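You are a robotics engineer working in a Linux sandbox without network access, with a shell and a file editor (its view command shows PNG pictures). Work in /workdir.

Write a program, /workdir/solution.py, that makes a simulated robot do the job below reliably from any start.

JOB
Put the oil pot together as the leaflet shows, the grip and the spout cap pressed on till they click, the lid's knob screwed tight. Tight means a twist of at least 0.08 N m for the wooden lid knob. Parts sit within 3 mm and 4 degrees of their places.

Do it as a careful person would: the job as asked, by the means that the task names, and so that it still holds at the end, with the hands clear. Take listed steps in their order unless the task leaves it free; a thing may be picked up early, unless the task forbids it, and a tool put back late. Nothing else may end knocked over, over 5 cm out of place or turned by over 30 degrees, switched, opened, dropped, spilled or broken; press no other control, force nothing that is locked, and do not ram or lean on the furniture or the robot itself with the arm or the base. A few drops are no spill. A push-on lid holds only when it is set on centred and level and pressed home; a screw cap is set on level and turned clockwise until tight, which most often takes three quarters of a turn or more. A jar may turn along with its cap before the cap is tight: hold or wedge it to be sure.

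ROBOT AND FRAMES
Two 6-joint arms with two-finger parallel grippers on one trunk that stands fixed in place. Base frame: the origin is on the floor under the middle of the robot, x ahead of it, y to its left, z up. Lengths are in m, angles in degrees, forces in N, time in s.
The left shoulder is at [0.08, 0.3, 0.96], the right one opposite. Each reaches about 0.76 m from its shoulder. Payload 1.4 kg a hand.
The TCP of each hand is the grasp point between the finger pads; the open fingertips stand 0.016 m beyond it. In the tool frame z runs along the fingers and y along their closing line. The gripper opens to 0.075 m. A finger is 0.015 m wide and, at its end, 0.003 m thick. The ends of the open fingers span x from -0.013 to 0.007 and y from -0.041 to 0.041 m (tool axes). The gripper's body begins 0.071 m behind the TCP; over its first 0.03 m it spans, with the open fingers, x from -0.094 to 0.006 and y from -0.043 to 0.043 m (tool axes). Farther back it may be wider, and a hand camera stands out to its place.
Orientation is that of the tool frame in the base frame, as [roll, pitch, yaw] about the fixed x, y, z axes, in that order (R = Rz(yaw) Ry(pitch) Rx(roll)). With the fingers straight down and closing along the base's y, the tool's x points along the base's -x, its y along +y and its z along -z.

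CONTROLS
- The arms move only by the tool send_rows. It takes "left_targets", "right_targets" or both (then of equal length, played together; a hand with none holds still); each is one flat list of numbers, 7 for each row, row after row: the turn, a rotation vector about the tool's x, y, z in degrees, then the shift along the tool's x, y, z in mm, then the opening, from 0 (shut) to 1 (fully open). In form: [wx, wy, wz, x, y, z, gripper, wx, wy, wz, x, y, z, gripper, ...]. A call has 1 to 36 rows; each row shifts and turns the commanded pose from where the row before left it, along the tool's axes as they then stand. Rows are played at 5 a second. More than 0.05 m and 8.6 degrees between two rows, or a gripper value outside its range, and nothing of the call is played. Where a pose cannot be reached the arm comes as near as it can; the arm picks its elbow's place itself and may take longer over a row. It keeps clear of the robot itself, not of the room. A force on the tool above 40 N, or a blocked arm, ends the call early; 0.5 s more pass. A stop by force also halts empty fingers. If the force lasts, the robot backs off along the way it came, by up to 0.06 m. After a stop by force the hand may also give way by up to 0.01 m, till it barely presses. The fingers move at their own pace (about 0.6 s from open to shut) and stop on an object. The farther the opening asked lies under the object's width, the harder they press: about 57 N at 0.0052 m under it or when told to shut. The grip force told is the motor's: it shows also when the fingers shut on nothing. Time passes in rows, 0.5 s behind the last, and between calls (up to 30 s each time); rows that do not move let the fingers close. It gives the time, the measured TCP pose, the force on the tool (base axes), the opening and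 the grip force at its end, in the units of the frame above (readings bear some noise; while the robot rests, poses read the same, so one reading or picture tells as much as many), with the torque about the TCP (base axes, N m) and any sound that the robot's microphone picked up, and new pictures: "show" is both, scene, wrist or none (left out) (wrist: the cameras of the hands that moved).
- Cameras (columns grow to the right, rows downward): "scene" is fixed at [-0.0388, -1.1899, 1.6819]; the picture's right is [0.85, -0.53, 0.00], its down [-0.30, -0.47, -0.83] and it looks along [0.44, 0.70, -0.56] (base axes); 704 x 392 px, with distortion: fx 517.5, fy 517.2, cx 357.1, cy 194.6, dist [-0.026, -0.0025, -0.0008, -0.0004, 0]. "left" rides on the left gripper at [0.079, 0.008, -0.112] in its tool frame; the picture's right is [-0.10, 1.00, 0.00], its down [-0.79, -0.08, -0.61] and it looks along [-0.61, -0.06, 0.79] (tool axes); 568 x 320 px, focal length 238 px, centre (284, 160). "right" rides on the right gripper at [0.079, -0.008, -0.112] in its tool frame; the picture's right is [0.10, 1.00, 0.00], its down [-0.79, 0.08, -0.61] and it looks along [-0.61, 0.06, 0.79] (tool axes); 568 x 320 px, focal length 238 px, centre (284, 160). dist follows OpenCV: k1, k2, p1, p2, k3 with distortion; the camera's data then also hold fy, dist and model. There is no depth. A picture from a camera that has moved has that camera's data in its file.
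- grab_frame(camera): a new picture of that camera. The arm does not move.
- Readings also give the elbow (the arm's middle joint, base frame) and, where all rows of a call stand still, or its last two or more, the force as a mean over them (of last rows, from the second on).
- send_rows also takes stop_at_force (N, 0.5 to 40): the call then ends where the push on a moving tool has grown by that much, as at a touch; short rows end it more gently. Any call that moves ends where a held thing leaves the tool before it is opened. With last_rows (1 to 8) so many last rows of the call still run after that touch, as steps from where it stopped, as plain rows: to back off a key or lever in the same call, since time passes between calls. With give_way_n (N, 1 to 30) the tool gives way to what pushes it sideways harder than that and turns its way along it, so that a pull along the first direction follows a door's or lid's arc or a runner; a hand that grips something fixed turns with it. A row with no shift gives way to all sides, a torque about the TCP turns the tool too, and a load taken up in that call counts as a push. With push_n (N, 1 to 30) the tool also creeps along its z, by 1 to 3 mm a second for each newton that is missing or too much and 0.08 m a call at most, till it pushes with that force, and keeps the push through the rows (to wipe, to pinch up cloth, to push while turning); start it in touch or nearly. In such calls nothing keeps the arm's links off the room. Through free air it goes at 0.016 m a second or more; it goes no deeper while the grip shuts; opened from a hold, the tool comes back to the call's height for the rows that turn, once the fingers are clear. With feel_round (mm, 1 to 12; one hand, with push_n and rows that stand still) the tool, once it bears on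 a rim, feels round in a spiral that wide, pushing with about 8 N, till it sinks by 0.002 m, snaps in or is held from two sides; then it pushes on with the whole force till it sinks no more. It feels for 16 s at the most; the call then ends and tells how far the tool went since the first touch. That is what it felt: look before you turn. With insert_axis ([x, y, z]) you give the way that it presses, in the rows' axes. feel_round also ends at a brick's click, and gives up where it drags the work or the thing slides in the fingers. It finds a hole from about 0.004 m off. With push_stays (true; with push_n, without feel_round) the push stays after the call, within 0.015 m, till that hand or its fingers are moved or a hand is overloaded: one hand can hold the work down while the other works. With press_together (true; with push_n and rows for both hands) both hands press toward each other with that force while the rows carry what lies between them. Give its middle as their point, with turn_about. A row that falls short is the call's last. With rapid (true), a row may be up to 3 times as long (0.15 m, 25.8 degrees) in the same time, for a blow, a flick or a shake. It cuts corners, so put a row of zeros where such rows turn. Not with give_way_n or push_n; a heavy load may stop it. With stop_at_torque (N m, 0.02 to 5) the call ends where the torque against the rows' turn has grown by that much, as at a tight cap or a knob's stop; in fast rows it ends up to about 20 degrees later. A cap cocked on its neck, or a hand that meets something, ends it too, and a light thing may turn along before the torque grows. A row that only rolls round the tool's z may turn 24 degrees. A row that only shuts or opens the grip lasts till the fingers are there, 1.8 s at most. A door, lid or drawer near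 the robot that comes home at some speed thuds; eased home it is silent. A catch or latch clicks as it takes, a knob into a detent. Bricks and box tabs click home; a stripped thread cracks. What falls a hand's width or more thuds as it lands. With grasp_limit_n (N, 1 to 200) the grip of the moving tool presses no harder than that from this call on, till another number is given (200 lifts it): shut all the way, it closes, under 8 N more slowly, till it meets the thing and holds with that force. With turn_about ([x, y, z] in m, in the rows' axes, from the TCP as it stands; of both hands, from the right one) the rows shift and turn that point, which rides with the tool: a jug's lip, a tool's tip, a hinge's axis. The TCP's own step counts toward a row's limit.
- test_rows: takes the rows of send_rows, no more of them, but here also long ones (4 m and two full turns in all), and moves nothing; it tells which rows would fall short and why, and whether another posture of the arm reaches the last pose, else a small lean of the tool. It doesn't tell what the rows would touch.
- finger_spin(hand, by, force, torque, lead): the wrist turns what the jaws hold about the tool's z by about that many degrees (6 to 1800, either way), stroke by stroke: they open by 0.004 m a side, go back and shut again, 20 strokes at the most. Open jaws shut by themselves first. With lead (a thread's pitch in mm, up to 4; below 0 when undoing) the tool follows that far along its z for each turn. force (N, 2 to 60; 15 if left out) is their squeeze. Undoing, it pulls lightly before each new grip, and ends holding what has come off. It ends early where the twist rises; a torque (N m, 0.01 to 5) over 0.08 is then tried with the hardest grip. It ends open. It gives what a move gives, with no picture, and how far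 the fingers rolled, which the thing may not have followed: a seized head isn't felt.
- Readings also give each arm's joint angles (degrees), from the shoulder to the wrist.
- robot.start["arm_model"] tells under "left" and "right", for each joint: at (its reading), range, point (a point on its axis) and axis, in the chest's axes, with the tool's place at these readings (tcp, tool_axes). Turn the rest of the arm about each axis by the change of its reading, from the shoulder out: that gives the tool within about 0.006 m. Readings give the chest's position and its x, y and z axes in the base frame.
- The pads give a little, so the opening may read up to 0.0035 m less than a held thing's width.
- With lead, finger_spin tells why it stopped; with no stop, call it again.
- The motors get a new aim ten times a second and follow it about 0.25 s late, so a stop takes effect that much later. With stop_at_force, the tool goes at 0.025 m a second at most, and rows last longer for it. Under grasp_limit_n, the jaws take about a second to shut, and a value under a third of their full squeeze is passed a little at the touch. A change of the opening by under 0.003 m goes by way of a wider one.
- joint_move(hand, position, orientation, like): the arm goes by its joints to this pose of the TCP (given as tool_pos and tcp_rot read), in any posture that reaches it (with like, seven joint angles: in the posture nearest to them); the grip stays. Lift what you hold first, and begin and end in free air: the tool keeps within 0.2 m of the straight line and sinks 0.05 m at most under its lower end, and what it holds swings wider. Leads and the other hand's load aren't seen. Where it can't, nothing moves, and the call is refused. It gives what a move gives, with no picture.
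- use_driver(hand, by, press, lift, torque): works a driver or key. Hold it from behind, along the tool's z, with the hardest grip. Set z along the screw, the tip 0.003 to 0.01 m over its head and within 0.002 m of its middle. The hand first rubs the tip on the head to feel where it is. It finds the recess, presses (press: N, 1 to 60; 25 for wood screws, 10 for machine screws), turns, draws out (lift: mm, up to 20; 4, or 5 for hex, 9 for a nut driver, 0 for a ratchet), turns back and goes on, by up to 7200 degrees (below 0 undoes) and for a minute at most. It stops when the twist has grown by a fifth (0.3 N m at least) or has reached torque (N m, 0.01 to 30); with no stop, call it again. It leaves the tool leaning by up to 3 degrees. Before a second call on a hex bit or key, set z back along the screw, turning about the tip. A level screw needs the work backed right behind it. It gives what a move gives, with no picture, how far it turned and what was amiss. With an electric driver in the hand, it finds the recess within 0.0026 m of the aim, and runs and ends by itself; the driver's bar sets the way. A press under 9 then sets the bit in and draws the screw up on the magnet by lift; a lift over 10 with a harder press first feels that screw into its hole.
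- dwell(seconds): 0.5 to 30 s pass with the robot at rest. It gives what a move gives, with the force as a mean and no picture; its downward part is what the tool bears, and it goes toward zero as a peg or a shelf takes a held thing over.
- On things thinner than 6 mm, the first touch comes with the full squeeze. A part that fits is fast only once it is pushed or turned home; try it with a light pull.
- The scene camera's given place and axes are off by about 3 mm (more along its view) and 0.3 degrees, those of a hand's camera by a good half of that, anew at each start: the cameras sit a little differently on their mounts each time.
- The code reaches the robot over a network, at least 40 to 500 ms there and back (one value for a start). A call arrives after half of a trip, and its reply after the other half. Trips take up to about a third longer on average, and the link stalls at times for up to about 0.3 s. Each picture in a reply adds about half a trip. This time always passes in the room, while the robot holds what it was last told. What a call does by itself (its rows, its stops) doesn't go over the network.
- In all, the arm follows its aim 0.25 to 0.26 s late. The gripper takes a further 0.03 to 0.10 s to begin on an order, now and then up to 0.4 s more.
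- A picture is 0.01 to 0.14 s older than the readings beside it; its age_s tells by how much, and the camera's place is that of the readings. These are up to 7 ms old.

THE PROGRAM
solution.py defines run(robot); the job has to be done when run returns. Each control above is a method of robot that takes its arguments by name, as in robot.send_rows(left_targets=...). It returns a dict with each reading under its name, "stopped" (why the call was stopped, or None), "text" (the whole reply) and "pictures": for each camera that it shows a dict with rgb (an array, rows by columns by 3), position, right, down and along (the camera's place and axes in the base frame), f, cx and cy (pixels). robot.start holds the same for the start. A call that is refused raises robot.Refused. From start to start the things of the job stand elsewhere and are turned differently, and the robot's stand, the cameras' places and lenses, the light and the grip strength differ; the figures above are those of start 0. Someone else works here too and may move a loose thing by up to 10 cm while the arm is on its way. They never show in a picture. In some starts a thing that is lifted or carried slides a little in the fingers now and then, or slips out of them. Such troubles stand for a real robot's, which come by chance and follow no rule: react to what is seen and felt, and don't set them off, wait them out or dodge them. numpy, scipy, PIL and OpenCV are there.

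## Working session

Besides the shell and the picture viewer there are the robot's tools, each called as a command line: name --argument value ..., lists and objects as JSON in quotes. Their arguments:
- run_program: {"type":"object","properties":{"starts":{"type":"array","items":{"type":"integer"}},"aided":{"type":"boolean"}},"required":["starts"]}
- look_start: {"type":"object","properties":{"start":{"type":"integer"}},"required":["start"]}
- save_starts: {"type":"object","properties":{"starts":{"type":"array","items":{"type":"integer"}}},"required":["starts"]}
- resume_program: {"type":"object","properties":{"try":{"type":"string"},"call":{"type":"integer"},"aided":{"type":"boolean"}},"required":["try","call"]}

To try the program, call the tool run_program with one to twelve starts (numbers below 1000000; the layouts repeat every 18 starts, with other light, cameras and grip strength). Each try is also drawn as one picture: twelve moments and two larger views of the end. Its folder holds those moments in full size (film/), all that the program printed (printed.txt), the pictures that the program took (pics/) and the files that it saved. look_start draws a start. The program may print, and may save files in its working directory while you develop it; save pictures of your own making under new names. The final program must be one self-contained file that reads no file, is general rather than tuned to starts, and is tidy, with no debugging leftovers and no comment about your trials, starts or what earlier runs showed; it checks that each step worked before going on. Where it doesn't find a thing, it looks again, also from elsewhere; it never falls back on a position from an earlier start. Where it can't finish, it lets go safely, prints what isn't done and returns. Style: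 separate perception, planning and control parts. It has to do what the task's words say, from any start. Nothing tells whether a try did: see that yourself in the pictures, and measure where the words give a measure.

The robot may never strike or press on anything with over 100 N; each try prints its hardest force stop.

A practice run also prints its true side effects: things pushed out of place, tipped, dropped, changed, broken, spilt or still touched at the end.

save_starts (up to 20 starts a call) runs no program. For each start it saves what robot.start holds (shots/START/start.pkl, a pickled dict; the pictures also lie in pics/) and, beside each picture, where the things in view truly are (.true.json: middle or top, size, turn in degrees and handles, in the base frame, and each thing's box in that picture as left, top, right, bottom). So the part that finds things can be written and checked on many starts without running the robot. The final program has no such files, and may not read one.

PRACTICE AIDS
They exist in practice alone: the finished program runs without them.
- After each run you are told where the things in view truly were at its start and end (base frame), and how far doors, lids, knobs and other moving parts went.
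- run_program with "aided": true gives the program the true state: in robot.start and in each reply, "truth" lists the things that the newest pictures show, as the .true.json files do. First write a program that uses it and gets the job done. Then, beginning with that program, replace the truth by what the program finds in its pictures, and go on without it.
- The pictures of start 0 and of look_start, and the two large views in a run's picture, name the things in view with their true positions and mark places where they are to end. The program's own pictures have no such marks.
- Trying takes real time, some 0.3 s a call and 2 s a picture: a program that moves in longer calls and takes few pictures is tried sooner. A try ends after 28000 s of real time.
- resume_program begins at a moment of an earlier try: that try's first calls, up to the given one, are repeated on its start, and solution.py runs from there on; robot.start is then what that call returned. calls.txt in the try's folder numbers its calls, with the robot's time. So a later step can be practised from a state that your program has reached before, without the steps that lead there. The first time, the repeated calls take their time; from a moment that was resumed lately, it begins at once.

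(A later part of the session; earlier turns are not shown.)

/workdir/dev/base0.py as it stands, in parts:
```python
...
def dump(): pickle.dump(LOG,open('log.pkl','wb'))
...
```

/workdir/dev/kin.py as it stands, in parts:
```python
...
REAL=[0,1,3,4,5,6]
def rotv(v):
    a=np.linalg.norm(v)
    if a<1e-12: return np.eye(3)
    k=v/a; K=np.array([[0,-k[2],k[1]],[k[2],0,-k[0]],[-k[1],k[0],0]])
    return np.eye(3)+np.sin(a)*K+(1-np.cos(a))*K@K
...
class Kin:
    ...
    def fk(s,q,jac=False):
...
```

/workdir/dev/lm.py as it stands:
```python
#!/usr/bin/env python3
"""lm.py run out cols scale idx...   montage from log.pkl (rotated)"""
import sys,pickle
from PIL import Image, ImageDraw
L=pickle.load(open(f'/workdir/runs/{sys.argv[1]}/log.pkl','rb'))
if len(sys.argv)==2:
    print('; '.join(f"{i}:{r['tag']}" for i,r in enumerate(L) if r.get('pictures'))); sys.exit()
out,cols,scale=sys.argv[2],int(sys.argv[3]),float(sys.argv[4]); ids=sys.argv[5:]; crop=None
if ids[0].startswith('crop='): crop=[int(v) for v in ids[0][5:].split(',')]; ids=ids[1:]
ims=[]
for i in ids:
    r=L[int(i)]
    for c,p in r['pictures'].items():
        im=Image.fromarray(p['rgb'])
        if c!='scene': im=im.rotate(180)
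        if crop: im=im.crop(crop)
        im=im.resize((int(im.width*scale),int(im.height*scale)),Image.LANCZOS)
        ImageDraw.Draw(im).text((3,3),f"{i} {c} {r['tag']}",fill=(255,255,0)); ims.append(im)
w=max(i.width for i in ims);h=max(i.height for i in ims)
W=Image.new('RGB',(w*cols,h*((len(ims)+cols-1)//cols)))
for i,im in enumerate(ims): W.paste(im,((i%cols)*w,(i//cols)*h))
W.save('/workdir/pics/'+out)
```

View /workdir/pics/a.png

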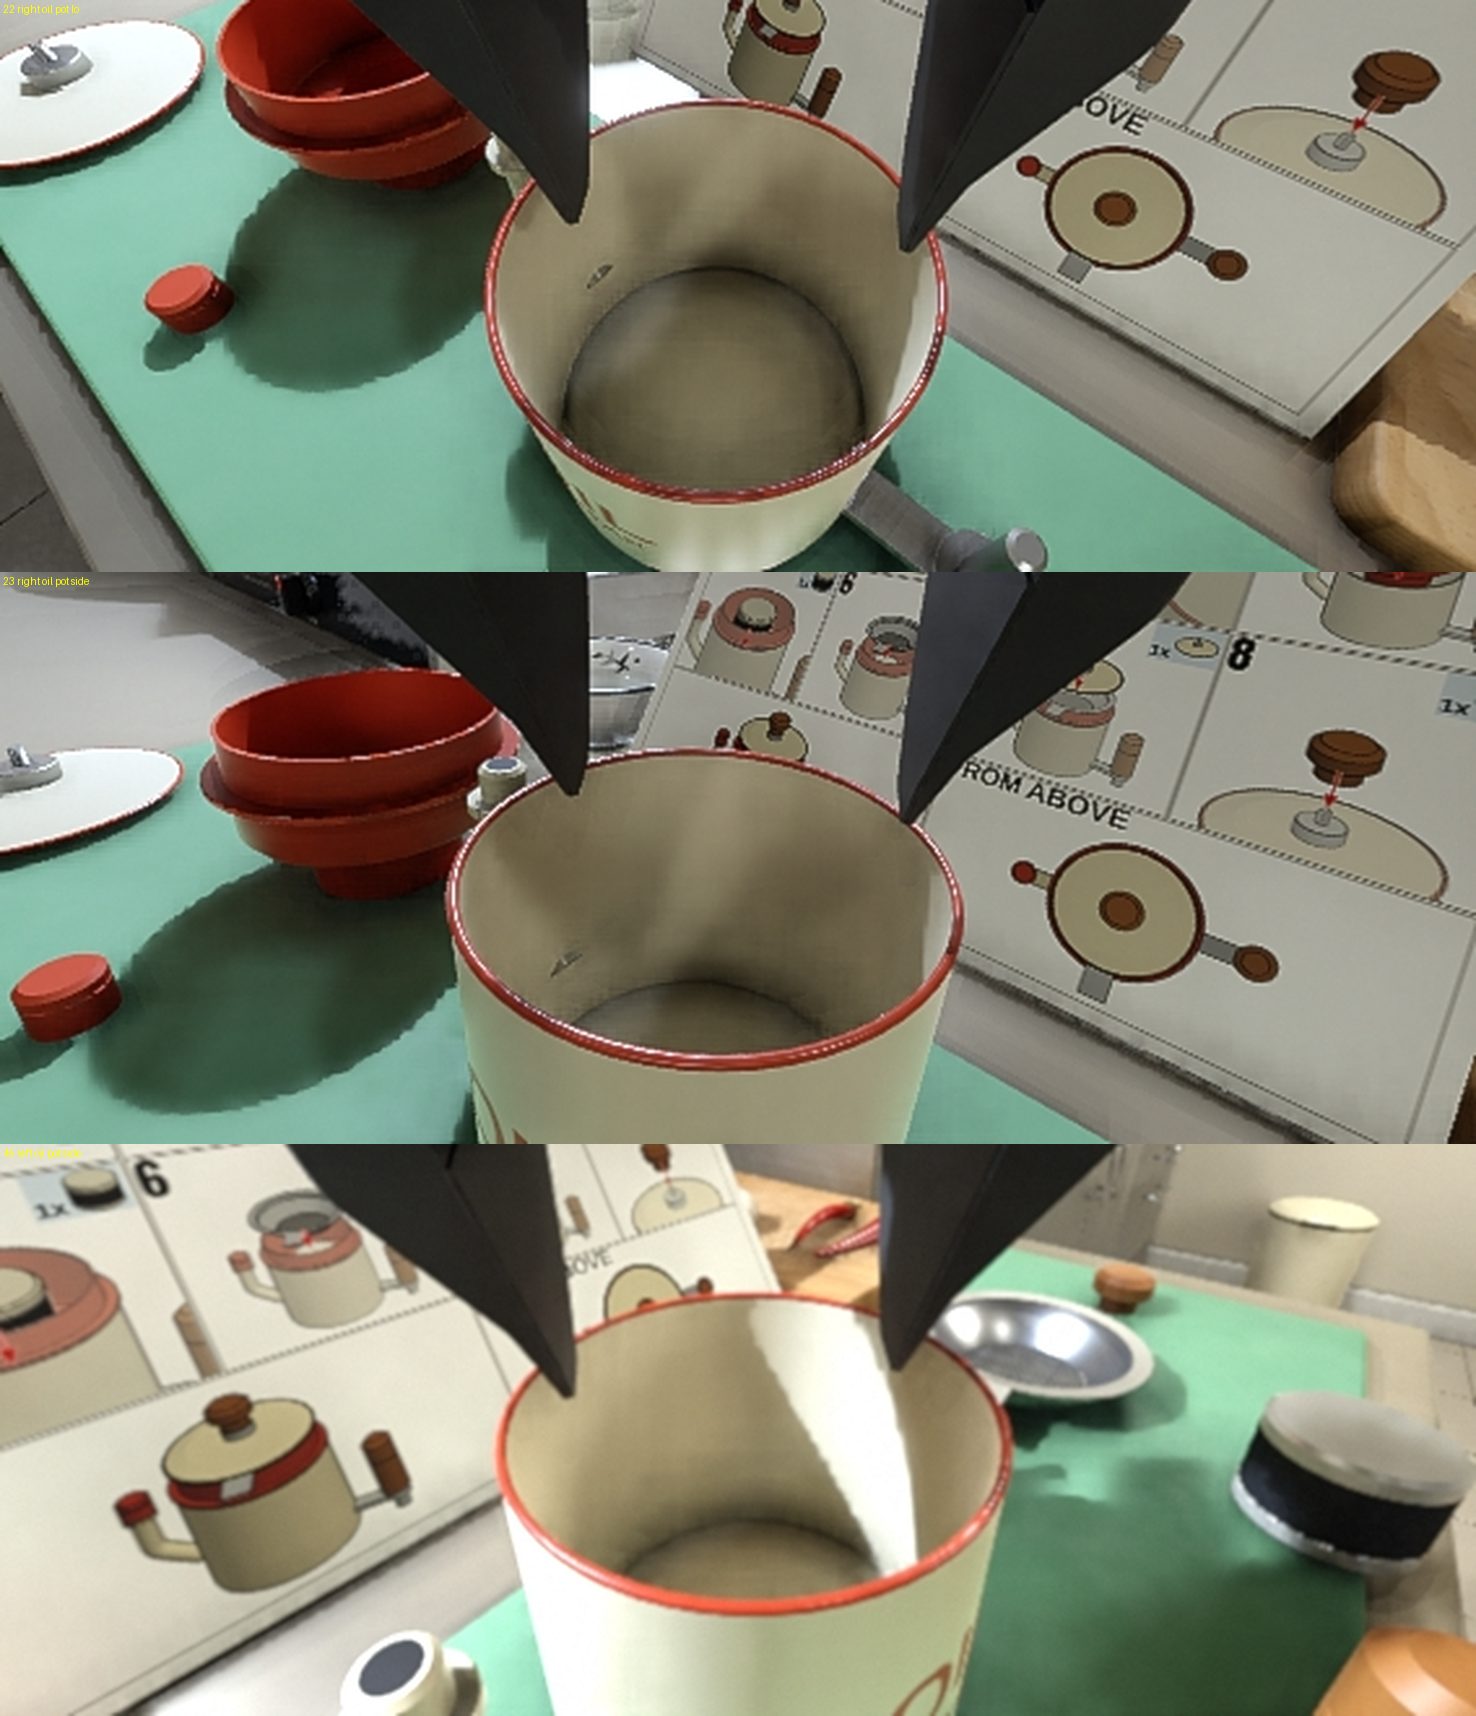

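View /workdir/pics/b.png

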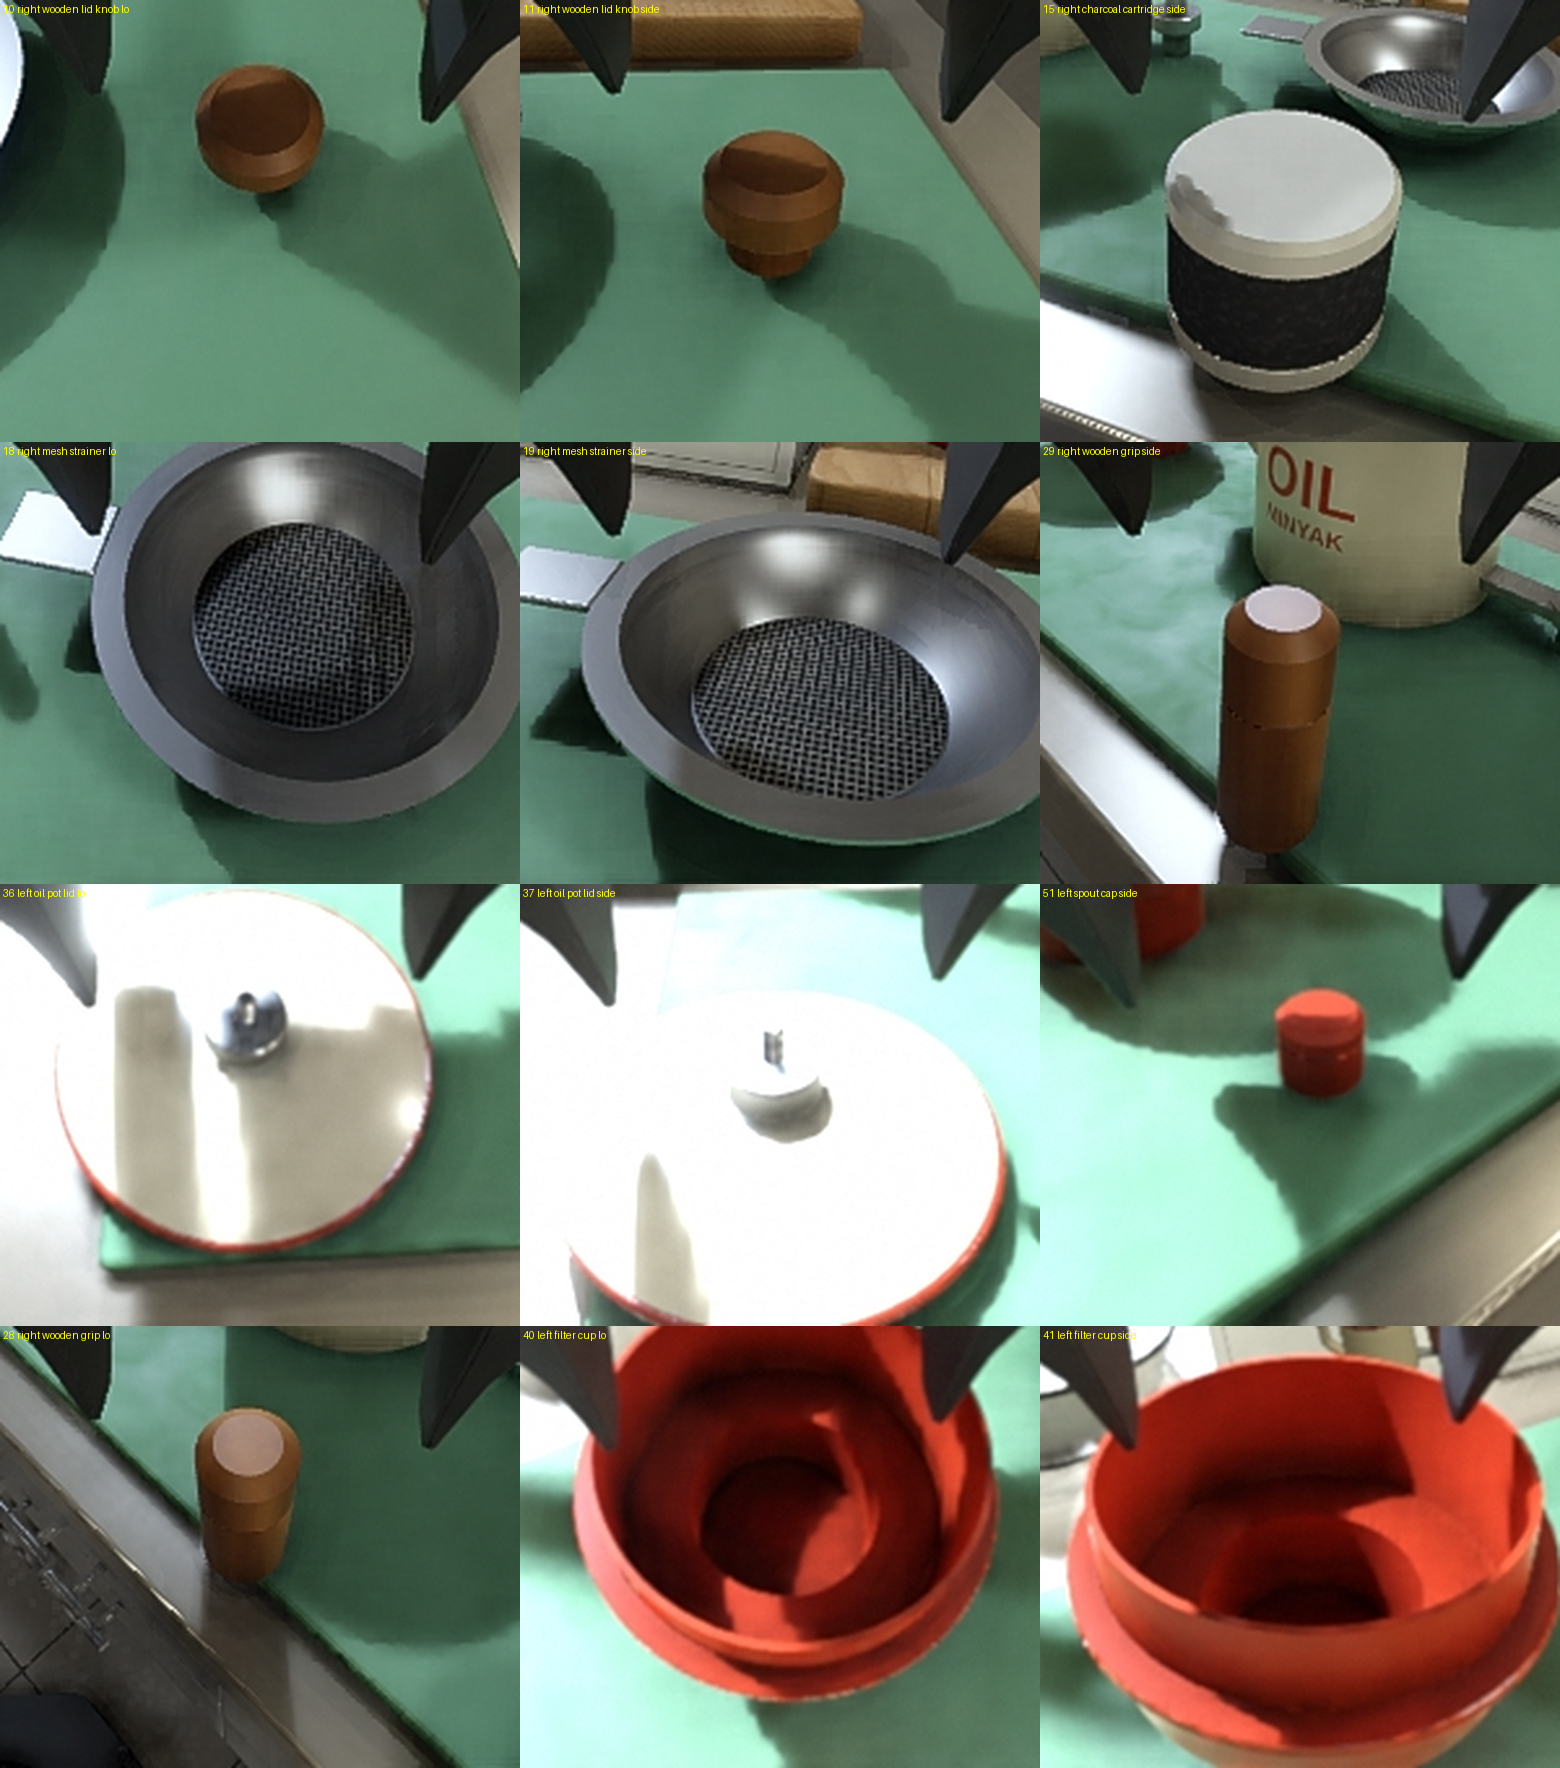

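```bash
cd /workdir && cat > dev/boxfit.py <<'EOF'
import sys; sys.path.insert(0,'/workdir/dev')
from kin import *
from scipy.optimize import least_squares
import itertools
SG=np.array(list(itertools.product((-.5,.5),repeat=3)))
def corners(th): return np.array(th['centre'])+(SG*th['size'])@Rot.from_euler('z',th['yaw'],degrees=True).as_matrix().T
def camof(p):
    R=Rot.from_matrix(np.array([p['right'],p['down'],p['along']]).T).as_matrix(); return np.array(p['position']),R
def proj(X,c,R,p):
    Y=(X-c)@R; return Y[:,:2]/Y[:,2:]*p['f']+[p['cx'],p['cy']],Y[:,2]
def fit(r,h):
    p=r['pictures'][h]; c,R=camof(p)
    T=[t for t in r['truth'] if 'size' in t and t.get('tilt',0)==0]
    def box(t):
        b=t.get('box'); 
        return b.get(h) if isinstance(b,dict) else b
    T=[t for t in T if box(t) and proj(corners(t),c,R,p)[1].min()>0.06]
    def res(x):
        o=[]
        for t in T:
            u,_=proj(corners(t),c+x[:3]/1000,rotv(np.radians(x[3:]))@R,p); b=np.array(box(t),float)
            e=np.r_[u.min(0),u.max(0)]-b; ok=(b>0)&(b<[567,319,567,319]); o+=list(e[ok])
        return np.r_[o,x[:3]/100,x[3:]/30]
    s=least_squares(res,np.zeros(6),loss='soft_l1'); return s.x,len(s.fun)-6,np.sqrt(np.mean(s.fun**2)),np.sqrt(np.mean(res(np.zeros(6))**2))
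if __name__=='__main__':
    L=pickle.load(open(f'/workdir/runs/{sys.argv[1]}/log.pkl','rb'))
    print(L[7]['truth'][:3]); print([k for k in L[7]])
    for i,r in enumerate(L):
        if r.get('hand') and r.get('pictures'):
            x,n,e,e0=fit(r,r['hand']); print(i,r['tag'][:22].ljust(22),x.round(1),n,round(e,2),round(e0,2))
EOF
python3 dev/boxfit.py 004_start5
```

```text
[{'name': 'oil pot', 'centre': [0.446, -0.057, 0.838], 'size': [0.204, 0.116, 0.1], 'yaw': -89.0, 'tilt': 0, 'foot_top_z': [0.788, 0.888]}, {'name': 'filter cup', 'centre': [0.453, 0.145, 0.827], 'size': [0.12, 0.12, 0.078], 'yaw': -89.0, 'tilt': 0, 'foot_top_z': [0.788, 0.866]}, {'name': 'charcoal cartridge', 'centre': [0.322, -0.242, 0.809], 'size': [0.056, 0.056, 0.042], 'yaw': 46.0, 'tilt': 0, 'foot_top_z': [0.788, 0.83]}]
['stopped', 'text', 'time_s', 'left_tool_pos', 'left_tcp_rot', 'left_force', 'left_moment', 'left_gripper_width', 'left_gripper_force', 'left_joint angles', 'left_elbow', 'right_tool_pos', 'right_tcp_rot', 'right_force', 'right_moment', 'right_gripper_width', 'right_gripper_force', 'right_joint angles', 'right_elbow', "right joints allow a turn about the tool's z of", 'chest position', 'chest axes', 'head pan, tilt', 'truth', 'pictures', 'cmd', 'hand', 'tag']
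2 park                   [0. 0. 0. 0. 0. 0.] 0 0.0 0.0
4 park                   [0. 0. 0. 0. 0. 0.] 0 0.0 0.0
6 survey                 [0. 0. 0. 0. 0. 0.] 0 0.0 0.0
7 survey                 [0. 0. 0. 0. 0. 0.] 0 0.0 0.0
8 survey                 [0. 0. 0. 0. 0. 0.] 0 0.0 0.0
9 wooden lid knob hi     [0. 0. 0. 0. 0. 0.] 0 0.0 0.0
10 wooden lid knob lo     [0. 0. 0. 0. 0. 0.] 0 0.0 0.0
11 wooden lid knob side   [0. 0. 0. 0. 0. 0.] 0 0.0 0.0
13 charcoal cartridge hi  [0. 0. 0. 0. 0. 0.] 0 0.0 0.0
14 charcoal cartridge lo  [0. 0. 0. 0. 0. 0.] 0 0.0 0.0
15 charcoal cartridge sid [0. 0. 0. 0. 0. 0.] 0 0.0 0.0
17 mesh strainer hi       [0. 0. 0. 0. 0. 0.] 0 0.0 0.0
18 mesh strainer lo       [0. 0. 0. 0. 0. 0.] 0 0.0 0.0
19 mesh strainer side     [0. 0. 0. 0. 0. 0.] 0 0.0 0.0
21 oil pot hi             [0. 0. 0. 0. 0. 0.] 0 0.0 0.0
22 oil pot lo             [0. 0. 0. 0. 0. 0.] 0 0.0 0.0
23 oil pot side           [0. 0. 0. 0. 0. 0.] 0 0.0 0.0
24 oil pot side           [0. 0. 0. 0. 0. 0.] 0 0.0 0.0
25 oil pot side           [0. 0. 0. 0. 0. 0.] 0 0.0 0.0
27 wooden grip hi         [0. 0. 0. 0. 0. 0.] 0 0.0 0.0
28 wooden grip lo         [0. 0. 0. 0. 0. 0.] 0 0.0 0.0
29 wooden grip side       [0. 0. 0. 0. 0. 0.] 0 0.0 0.0
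31 park                   [0. 0. 0. 0. 0. 0.] 0 0.0 0.0
32 survey                 [0. 0. 0. 0. 0. 0.] 0 0.0 0.0
33 survey                 [0. 0. 0. 0. 0. 0.] 0 0.0 0.0
34 survey                 [0. 0. 0. 0. 0. 0.] 0 0.0 0.0
35 oil pot lid hi         [0. 0. 0. 0. 0. 0.] 0 0.0 0.0
36 oil pot lid lo         [0. 0. 0. 0. 0. 0.] 0 0.0 0.0
37 oil pot lid side       [0. 0. 0. 0. 0. 0.] 0 0.0 0.0
39 filter cup hi          [0. 0. 0. 0. 0. 0.] 0 0.0 0.0
40 filter cup lo          [0. 0. 0. 0. 0. 0.] 0 0.0 0.0
41 filter cup side        [0. 0. 0. 0. 0. 0.] 0 0.0 0.0
43 oil pot hi             [0. 0. 0. 0. 0. 0.] 0 0.0 0.0
44 oil pot lo             [0. 0. 0. 0. 0. 0.] 0 0.0 0.0
45 oil pot side           [0. 0. 0. 0. 0. 0.] 0 0.0 0.0
46 oil pot side           [0. 0. 0. 0. 0. 0.] 0 0.0 0.0
47 oil pot side           [0. 0. 0. 0. 0. 0.] 0 0.0 0.0
49 spout cap hi           [0. 0. 0. 0. 0. 0.] 0 0.0 0.0
50 spout cap lo           [0. 0. 0. 0. 0. 0.] 0 0.0 0.0
51 spout cap side         [0. 0. 0. 0. 0. 0.] 0 0.0 0.0
53 park                   [0. 0. 0. 0. 0. 0.] 0 0.0 0.0
```

```bash
cd /workdir && dev/lm.py 004_start5 a.png 3 0.9 2 4 6 7 8 9 17 21 24 25 32 33 34 35 43;dev/lm.py 004_start2 b.png 3 0.9 2 4 6 7 8 9 17 21 24 25 28 29 30 31 39
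```

```text
(no output)
```

View /workdir/pics/a.png

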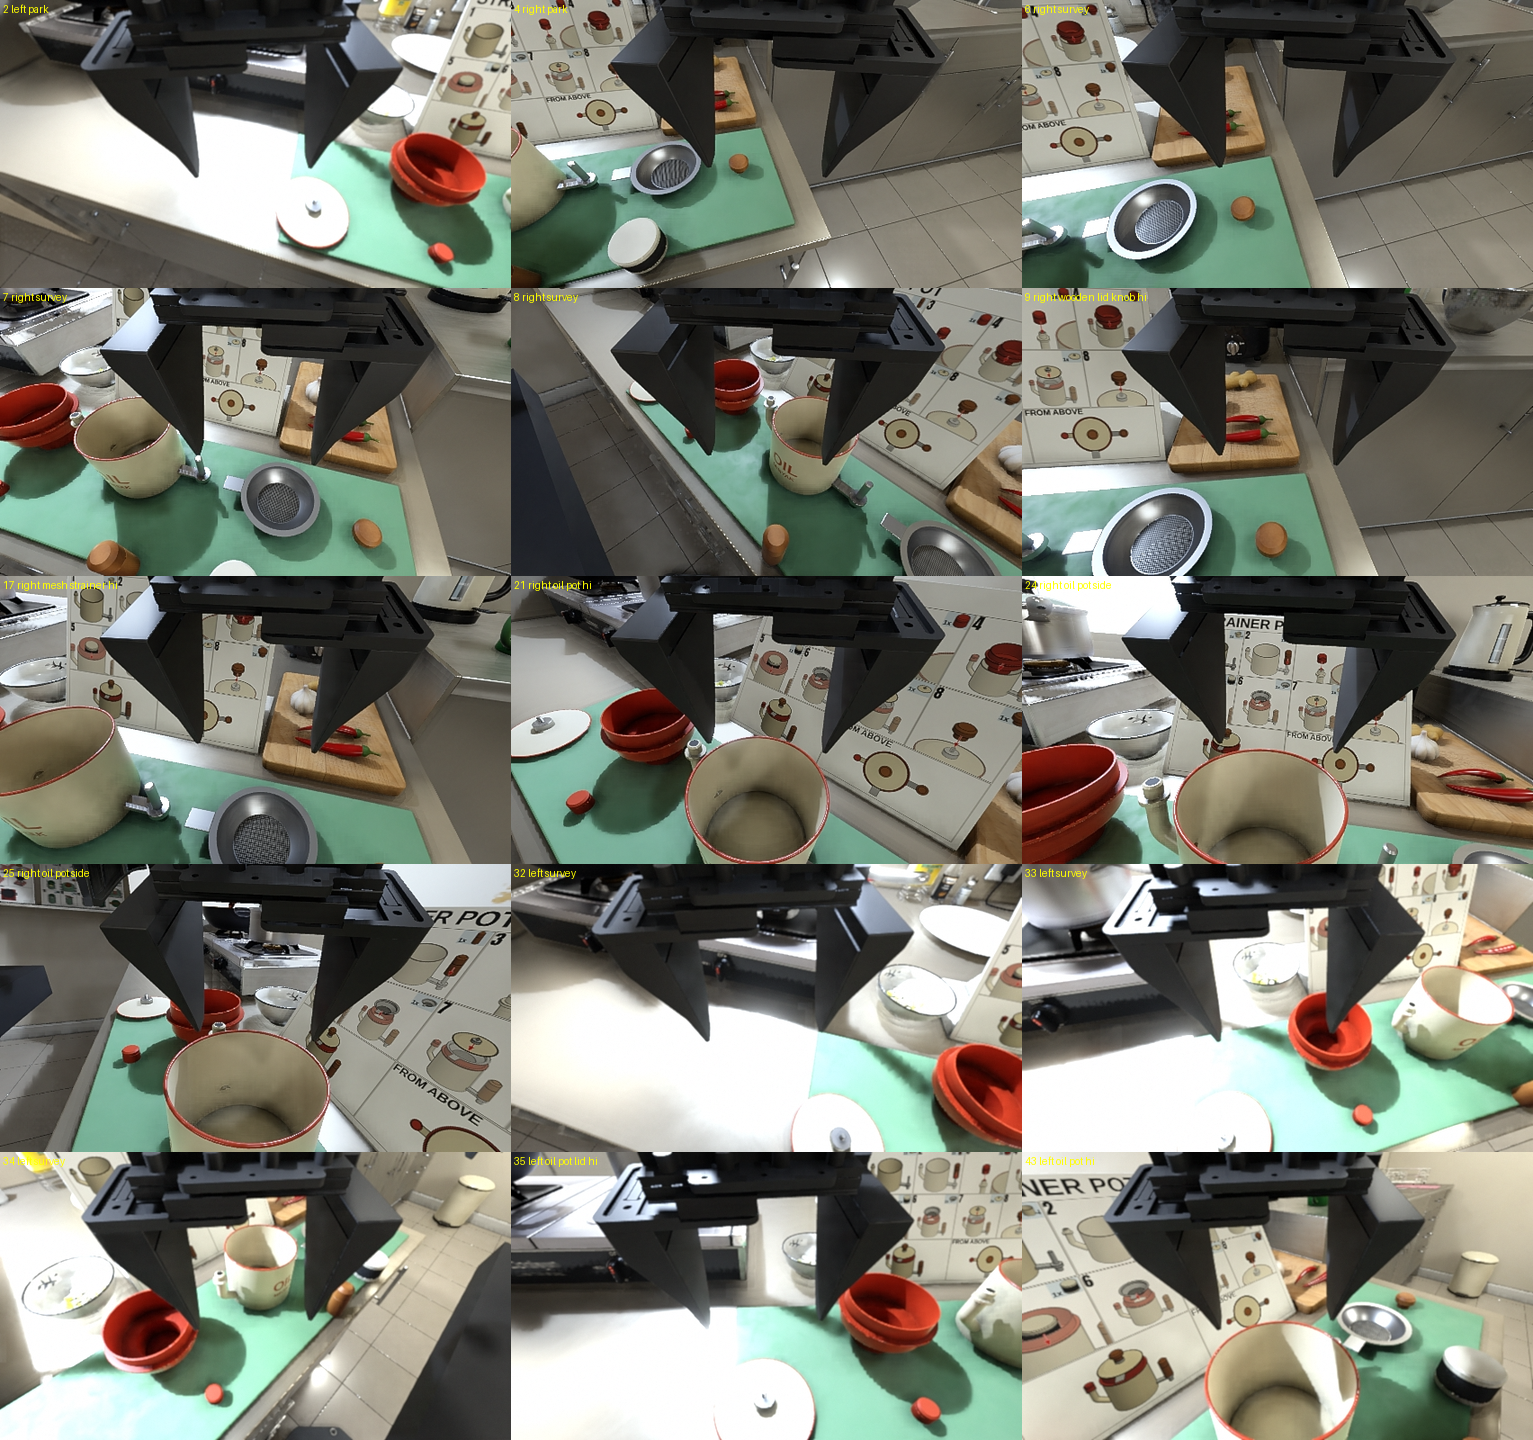

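View /workdir/pics/b.png

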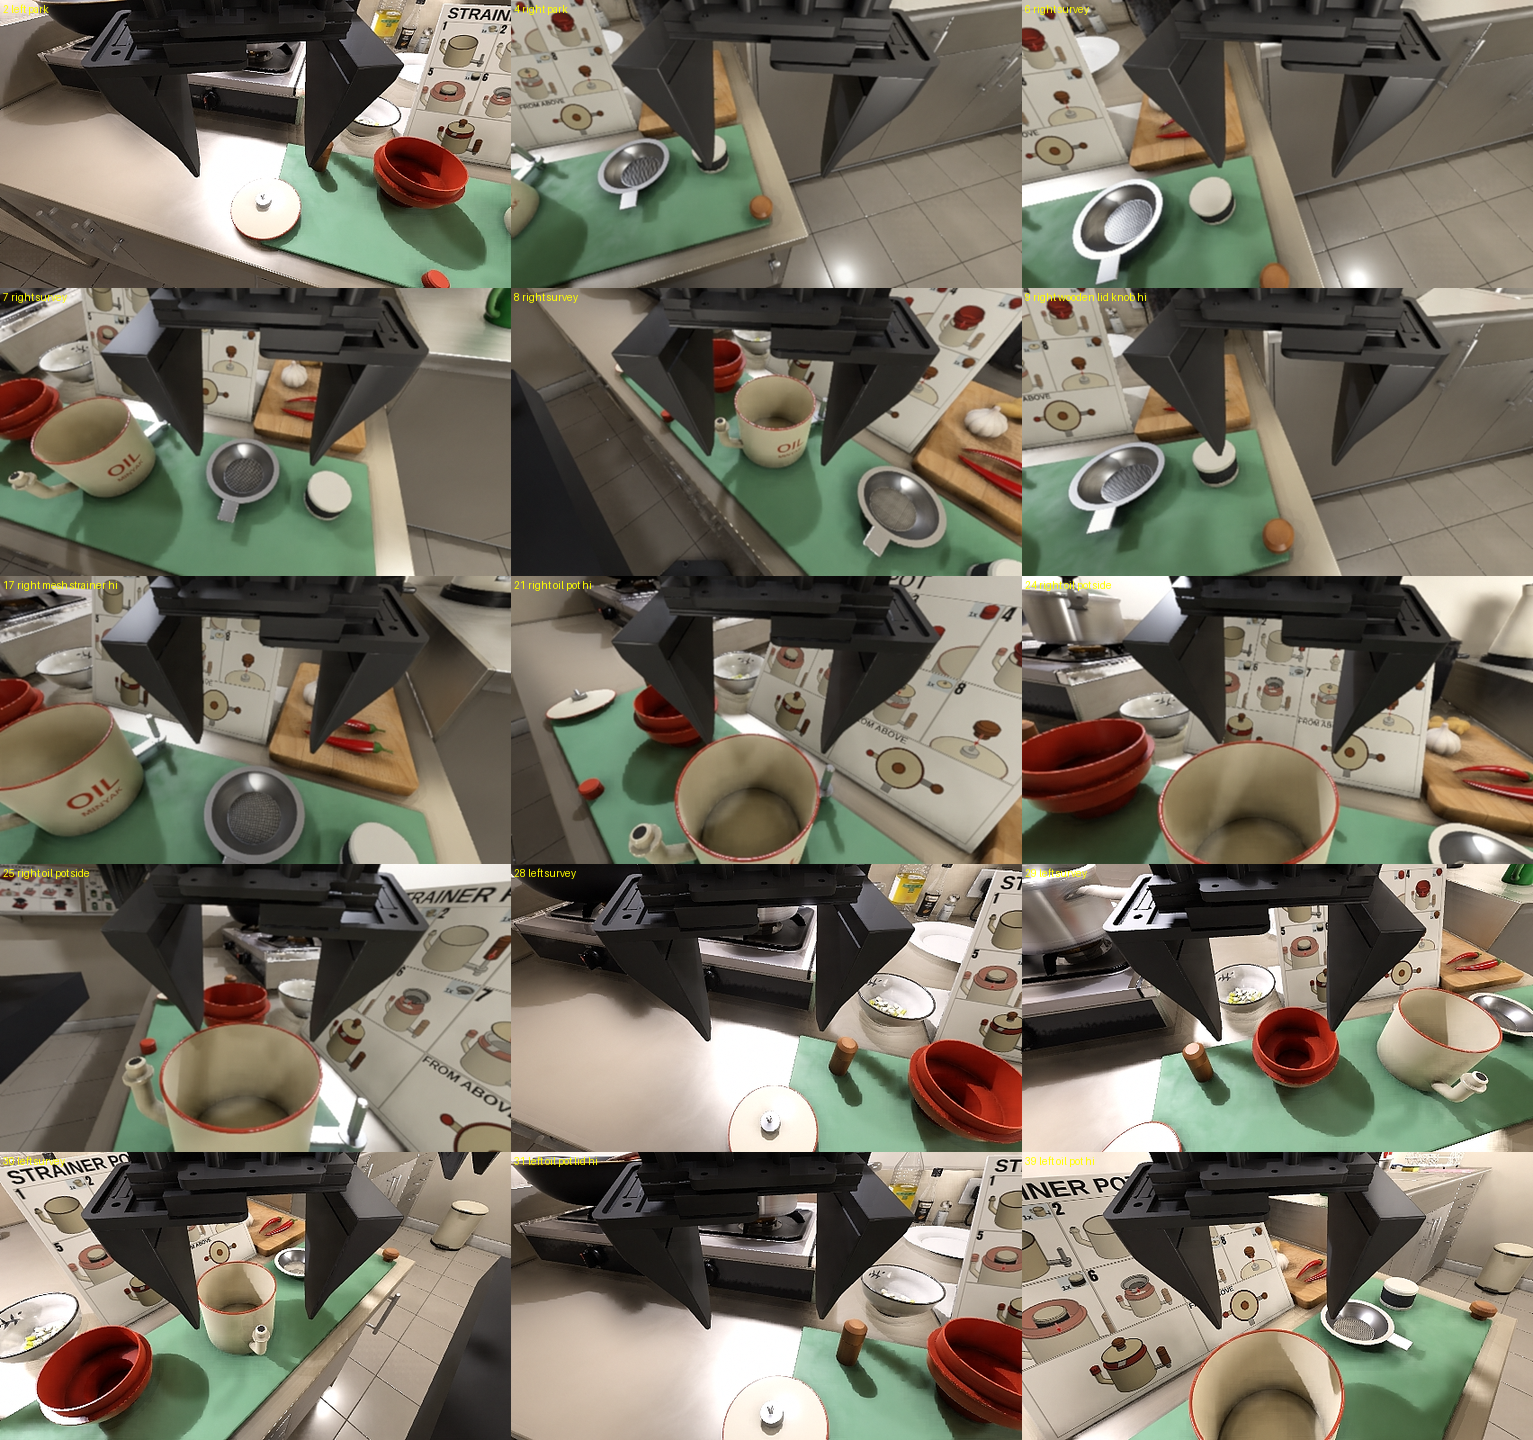

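```bash
cd /workdir && cat > dev/ba0.py <<'EOF'
import sys; sys.path.insert(0,'/workdir/dev')
from kin import *
from boxfit import camof
import cv2, scipy.sparse as sp, scipy.sparse.linalg as spl
from scipy.sparse.csgraph import connected_components
np.set_printoptions(suppress=True,linewidth=200,precision=2)
run=sys.argv[1]
L=pickle.load(open(f'/workdir/runs/{run}/log.pkl','rb'))
K={h:Kin(L[0],h) for h in ('left','right')}
V=[]
sift=cv2.SIFT_create(contrastThreshold=0.02)
for i,r in enumerate(L):
    if r.get('hand') and r.get('pictures'):
        h=r['hand'];p=r['pictures'][h]; c,R=camof(p)
        m=np.full((320,568),255,np.uint8)
        poly=np.array([[160,0],[170,40],[105,72],[215,195],[232,190],[232,55],[280,55],[280,85],[345,90],[338,205],[355,203],[480,75],[440,0]])
        if h=='left': poly[:,0]=568-poly[:,0]; poly=np.array([[130,0],[88,75],[213,203],[230,205],[225,90],[290,85],[290,55],[336,55],[336,190],[353,195],[463,72],[410,35],[410,0]])
        cv2.fillPoly(m,[np.array([568,320])-poly],0)
        kp,de=sift.detectAndCompute(cv2.cvtColor(p['rgb'],cv2.COLOR_RGB2GRAY),m)
        de=np.sqrt(de/de.sum(1,keepdims=True))
        q=np.radians(r[h+'_joint angles'])[REAL]; tp,tR,J=K[h].fk(q,True)
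        V.append(dict(i=i,h=h,c=c,R=R,uv=(np.array([k.pt for k in kp])+0.25-[284,160])/237.5,de=de,q=q,tp=np.array(r[h+'_tool_pos']),J=J,tag=r['tag'],tR=tR))
off=np.cumsum([0]+[len(v['uv']) for v in V]); E=[]
bf=cv2.BFMatcher()
for a in range(len(V)):
    for b in range(a+1,len(V)):
        ms=[m for m,n in bf.knnMatch(V[a]['de'],V[b]['de'],k=2) if m.distance<0.75*n.distance]
        if len(ms)<15: continue
        ia=np.array([m.queryIdx for m in ms]);ib=np.array([m.trainIdx for m in ms])
        ra=np.c_[V[a]['uv'][ia],np.ones(len(ia))]@V[a]['R'].T; rb=np.c_[V[b]['uv'][ib],np.ones(len(ia))]@V[b]['R'].T
        n=np.cross(V[b]['c']-V[a]['c'],ra); ok=np.abs((n*rb).sum(1))/np.linalg.norm(n,axis=1)/np.linalg.norm(rb,axis=1)<0.08
        ia,ib=ia[ok],ib[ok]
        if len(ia)<15: continue
        _,inl=cv2.findEssentialMat(V[a]['uv'][ia],V[b]['uv'][ib],np.eye(3),cv2.RANSAC,0.999,0.8/237)
        inl=inl.ravel()>0
        if inl.sum()>=14: E+=list(zip(ia[inl]+off[a],ib[inl]+off[b]))
E=np.array(E); n,lab=connected_components(sp.coo_matrix((np.ones(len(E)),E.T),(off[-1],)*2),directed=False)
cam=np.repeat(np.arange(len(V)),np.diff(off)); UV=np.vstack([v['uv'] for v in V])
C=np.array([v['c'] for v in V]);Rm=np.array([v['R'] for v in V])
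X=[];oc=[];op=[];ou=[]
for l in np.where(np.bincount(lab)>=3)[0]:
    k=np.where(lab==l)[0]
    if len(set(cam[k]))<len(k)*0.9: continue
    d=np.einsum('nij,nj->ni',Rm[cam[k]],np.c_[UV[k],np.ones(len(k))]); d/=np.linalg.norm(d,axis=1)[:,None]
    P=np.eye(3)-d[:,:,None]*d[:,None]; A=P.sum(0)
    if np.linalg.eigvalsh(A)[0]<0.005: continue
    x=np.linalg.solve(A,np.einsum('nij,nj->i',P,C[cam[k]]))
    if (((x-C[cam[k]])*d).sum(1)<0.06).any(): continue
    oc+=list(cam[k]);op+=[len(X)]*len(k);ou+=list(UV[k]);X.append(x)
X=np.array(X);oc=np.array(oc);op=np.array(op);ou=np.array(ou); print(len(V),len(X),len(oc))
N=len(V); D=np.zeros((N,6))  # dpos of camera, rotvec(base)
def skew(v): 
    S=np.zeros(v.shape[:-1]+(3,3)); S[...,0,1]=-v[...,2];S[...,0,2]=v[...,1];S[...,1,2]=-v[...,0]; return S-S.swapaxes(-1,-2)
for it in range(40):
    Rc=Rot.from_rotvec(D[:,3:]).as_matrix()@Rm; w=X[op]-C[oc]-D[oc,:3]; Y=np.einsum('nji,nj->ni',Rc[oc],w); Y[:,2]=np.maximum(Y[:,2],0.02)
    e=(Y[:,:2]/Y[:,2:]-ou)*237.5; s=max(0.5,20*0.8**it); wt=1/np.sqrt(1+(e**2).sum(1)/s**2)/0.4
    Jp=np.zeros((len(oc),2,3));Jp[:,0,0]=Jp[:,1,1]=1/Y[:,2];Jp[:,:,2]=-Y[:,:2]/Y[:,2:]**2; Jp*=237.5*wt[:,None,None]
    JX=Jp@Rc[oc].swapaxes(1,2); Jall=np.concatenate([-JX,JX@skew(w),JX],2)
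    cols=np.concatenate([oc[:,None]*6+np.arange(6),N*6+op[:,None]*3+np.arange(3)],1)
    J=sp.csr_matrix((Jall.ravel(),(np.repeat(np.arange(2*len(oc)),9),np.repeat(cols,2,0).ravel())),(2*len(oc),N*6+3*len(X)))
    pr=np.r_[np.tile([1/0.02**2]*3+[1/0.5**2]*3,N),np.full(3*len(X),10.)]
    d=spl.spsolve((J.T@J+sp.diags(pr)).tocsc(),-J.T@(e*wt[:,None]).ravel()-pr*np.r_[D.ravel(),np.zeros(3*len(X))])
    dd=d[:N*6].reshape(N,6); D[:,:3]+=dd[:,:3]; D[:,3:]=(Rot.from_rotvec(dd[:,3:])*Rot.from_rotvec(D[:,3:])).as_rotvec(); X+=d[N*6:].reshape(-1,3)
en=np.linalg.norm(e,axis=1); print('median',np.median(en),(en<1).mean())
for j,v in enumerate(V):
    dtp=D[j,:3]+(rotv(D[j,3:])-np.eye(3))@(v['tp']-v['c']); dq=np.linalg.solve(v['J'],np.r_[dtp,D[j,3:]])
    v['D']=D[j];v['n']=((oc==j)&(en<1)).sum(); v.pop('de')
    print(v['i'],v['h'][0],v['n'],np.degrees(v['q']).round(),'tool dp',v['tR'].T@dtp*1000,'rot',np.degrees(v['tR'].T@D[j,3:]))
pickle.dump((V,X,oc,op,ou,en),open(f'/workdir/runs/{run}/ba.pkl','wb'))
EOF
time python3 dev/ba0.py 004_start5
```

```text
41 436 2031
median 0.19970088173274128 0.913835548990645
2 l 66 [-22.  -3. 102.  75.  90.  -2.] tool dp [ 3.07 -5.21  2.5 ] rot [ 2.52  2.21 -1.71]
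4 r 68 [-22.  -2. 102.  76.  90.  -2.] tool dp [-0.54 -2.62 -1.03] rot [ 1.38 -1.31 -0.43]
6 r 62 [-20.  19.  79.  78.  90.  -0.] tool dp [ 0.38 -3.84 -0.64] rot [ 1.29 -1.51 -0.1 ]
7 r 29 [10. 19. 80. 77. 90.  0.] tool dp [-0.13 -2.94 -0.07] rot [ 1.76 -1.13 -0.65]
8 r 60 [40. 19. 80. 77. 90. -0.] tool dp [ 0.81 -0.9   2.59] rot [ 2.51 -0.73 -0.91]
9 r 84 [-13.  21.  86.  61.  90.  -0.] tool dp [-1.3  -2.51 -0.82] rot [ 1.43 -1.32 -0.39]
10 r 4 [-13.  38.  85.  57.  90.  -0.] tool dp [-3.29 -2.74 -2.29] rot [ 1.65 -0.35 -0.62]
11 r 37 [-13.  16. 122.  13.  90.  -0.] tool dp [-2.92 -2.6  -0.51] rot [ 1.26 -1.23 -0.37]
13 r 39 [ 12.  -3. 113.  57.  90.  -0.] tool dp [-0.33 -2.97 -0.73] rot [ 1.94 -0.95 -0.49]
14 r 2 [ 12.  15. 116.  50.  90.  -0.] tool dp [ 0.94 -4.43 -1.34] rot [ 2.02 -1.18 -0.78]
15 r 26 [ 12. -11. 145.  16.  90.  -0.] tool dp [-2.38 -1.58 -1.48] rot [ 1.98 -0.56 -0.57]
17 r 33 [ 7. 23. 82. 61. 90.  0.] tool dp [-0.62 -1.65 -1.74] rot [ 1.83 -1.04 -0.8 ]
18 r 9 [ 7. 40. 81. 59. 90.  0.] tool dp [-2.35 -3.09  0.57] rot [ 2.05 -1.36 -0.74]
19 r 18 [  7.  17. 120.  13.  90.   0.] tool dp [ 0.44 -1.93  2.14] rot [ 2.07 -2.   -0.54]
21 r 70 [32. 41. 54. 72. 90.  0.] tool dp [-0.51  0.52  2.25] rot [ 2.24 -0.41 -0.98]
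22 r 45 [32. 55. 38. 84. 90.  0.] tool dp [-0.5  -1.2   2.72] rot [ 2.37 -0.6  -0.99]
23 r 62 [32. 25. 91. 34. 90.  0.] tool dp [-0.85 -1.11  0.53] rot [ 1.86 -0.06 -0.99]
24 r 21 [ 35.  26.  85.  43. 106.  29.] tool dp [-18.03 -12.12 -21.31] rot [-0.78  6.1  -2.97]
25 r 24 [ 29.  26.  85.  43.  74. -29.] tool dp [-2.11  1.9   0.18] rot [ 2.18  1.67 -0.75]
27 r 64 [ 36.   8. 102.  57.  90.  -1.] tool dp [ 0.9  -2.64  1.09] rot [ 2.35 -0.46 -0.86]
28 r 32 [ 37.  22. 100.  58.  90.  -0.] tool dp [-0.46 -3.94  2.62] rot [ 2.43 -1.03 -0.79]
29 r 41 [ 37.  -3. 132.  21.  90.   0.] tool dp [-0.64 -3.32  0.28] rot [ 2.11 -0.18 -0.95]
31 r 78 [-22.  -2. 102.  75.  90.  -2.] tool dp [-0.3  -3.27 -1.67] rot [ 1.44 -1.26 -0.3 ]
32 l 22 [-20.  18.  80.  77.  90.  -0.] tool dp [ 2.86 -2.02  2.76] rot [ 2.58  2.26 -1.87]
33 l 29 [10. 19. 80. 77. 90.  0.] tool dp [ 5.68 -1.66  3.02] rot [ 1.73  1.48 -2.16]
34 l 4 [40. 19. 80. 77. 90.  0.] tool dp [-10.03  -3.47   1.61] rot [-1.12  6.92 -2.13]
35 l 92 [ -2.   4. 106.  57.  90.   0.] tool dp [ 4.62 -3.12  3.59] rot [ 1.94  2.02 -1.91]
36 l 0 [ -2.  22. 109.  50.  90.   0.] tool dp [0. 0. 0.] rot [0. 0. 0.]
37 l 79 [ -2.  -2. 140.  13.  90.  -0.] tool dp [ 7.04 -4.23  5.87] rot [ 1.78  2.16 -2.08]
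39 l 63 [21. 31. 70. 65. 90.  0.] tool dp [6.29 0.49 3.5 ] rot [ 1.15  1.69 -1.99]
40 l 14 [22. 47. 58. 75. 90.  0.] tool dp [ 7.89 -0.39  1.42] rot [ 1.21  1.39 -2.78]
41 l 58 [ 22.  19. 105.  27.  90.   0.] tool dp [6.54 1.22 3.99] rot [ 1.08  2.42 -1.7 ]
43 l 111 [43. 48. 44. 63. 90.  0.] tool dp [7.76 6.05 3.61] rot [ 1.1   2.67 -1.76]
44 l 96 [43. 55. 38. 66. 90.  0.] tool dp [6.72 6.45 3.56] rot [ 1.17  2.65 -1.76]
45 l 85 [43. 41. 65. 44. 90.  0.] tool dp [8.77 6.58 4.85] rot [ 0.91  2.38 -1.39]
46 l 57 [ 39.  40.  65.  46.  72. -28.] tool dp [11.18  1.06  2.79] rot [ 1.42  1.53 -2.04]
47 l 78 [ 46.  39.  66.  45. 108.  28.] tool dp [5.58 8.39 6.89] rot [-0.26  2.65 -0.61]
49 l 30 [30. 11. 99. 57. 90. -0.] tool dp [7.12 3.32 4.56] rot [ 1.31  1.76 -1.69]
50 l 2 [ 30.  28. 101.  50.  90.  -0.] tool dp [-4.24 -5.26 -2.99] rot [ 5.39 -1.74 -3.59]
51 l 0 [ 30.   7. 135.   8.  90.  -0.] tool dp [0. 0. 0.] rot [0. 0. 0.]
53 l 62 [-22.  -2. 102.  75.  90.  -2.] tool dp [ 3.79 -5.5   1.81] rot [ 2.45  2.16 -1.68]
real	0m7.442s
user	0m8.793s
sys	0m0.889s
```

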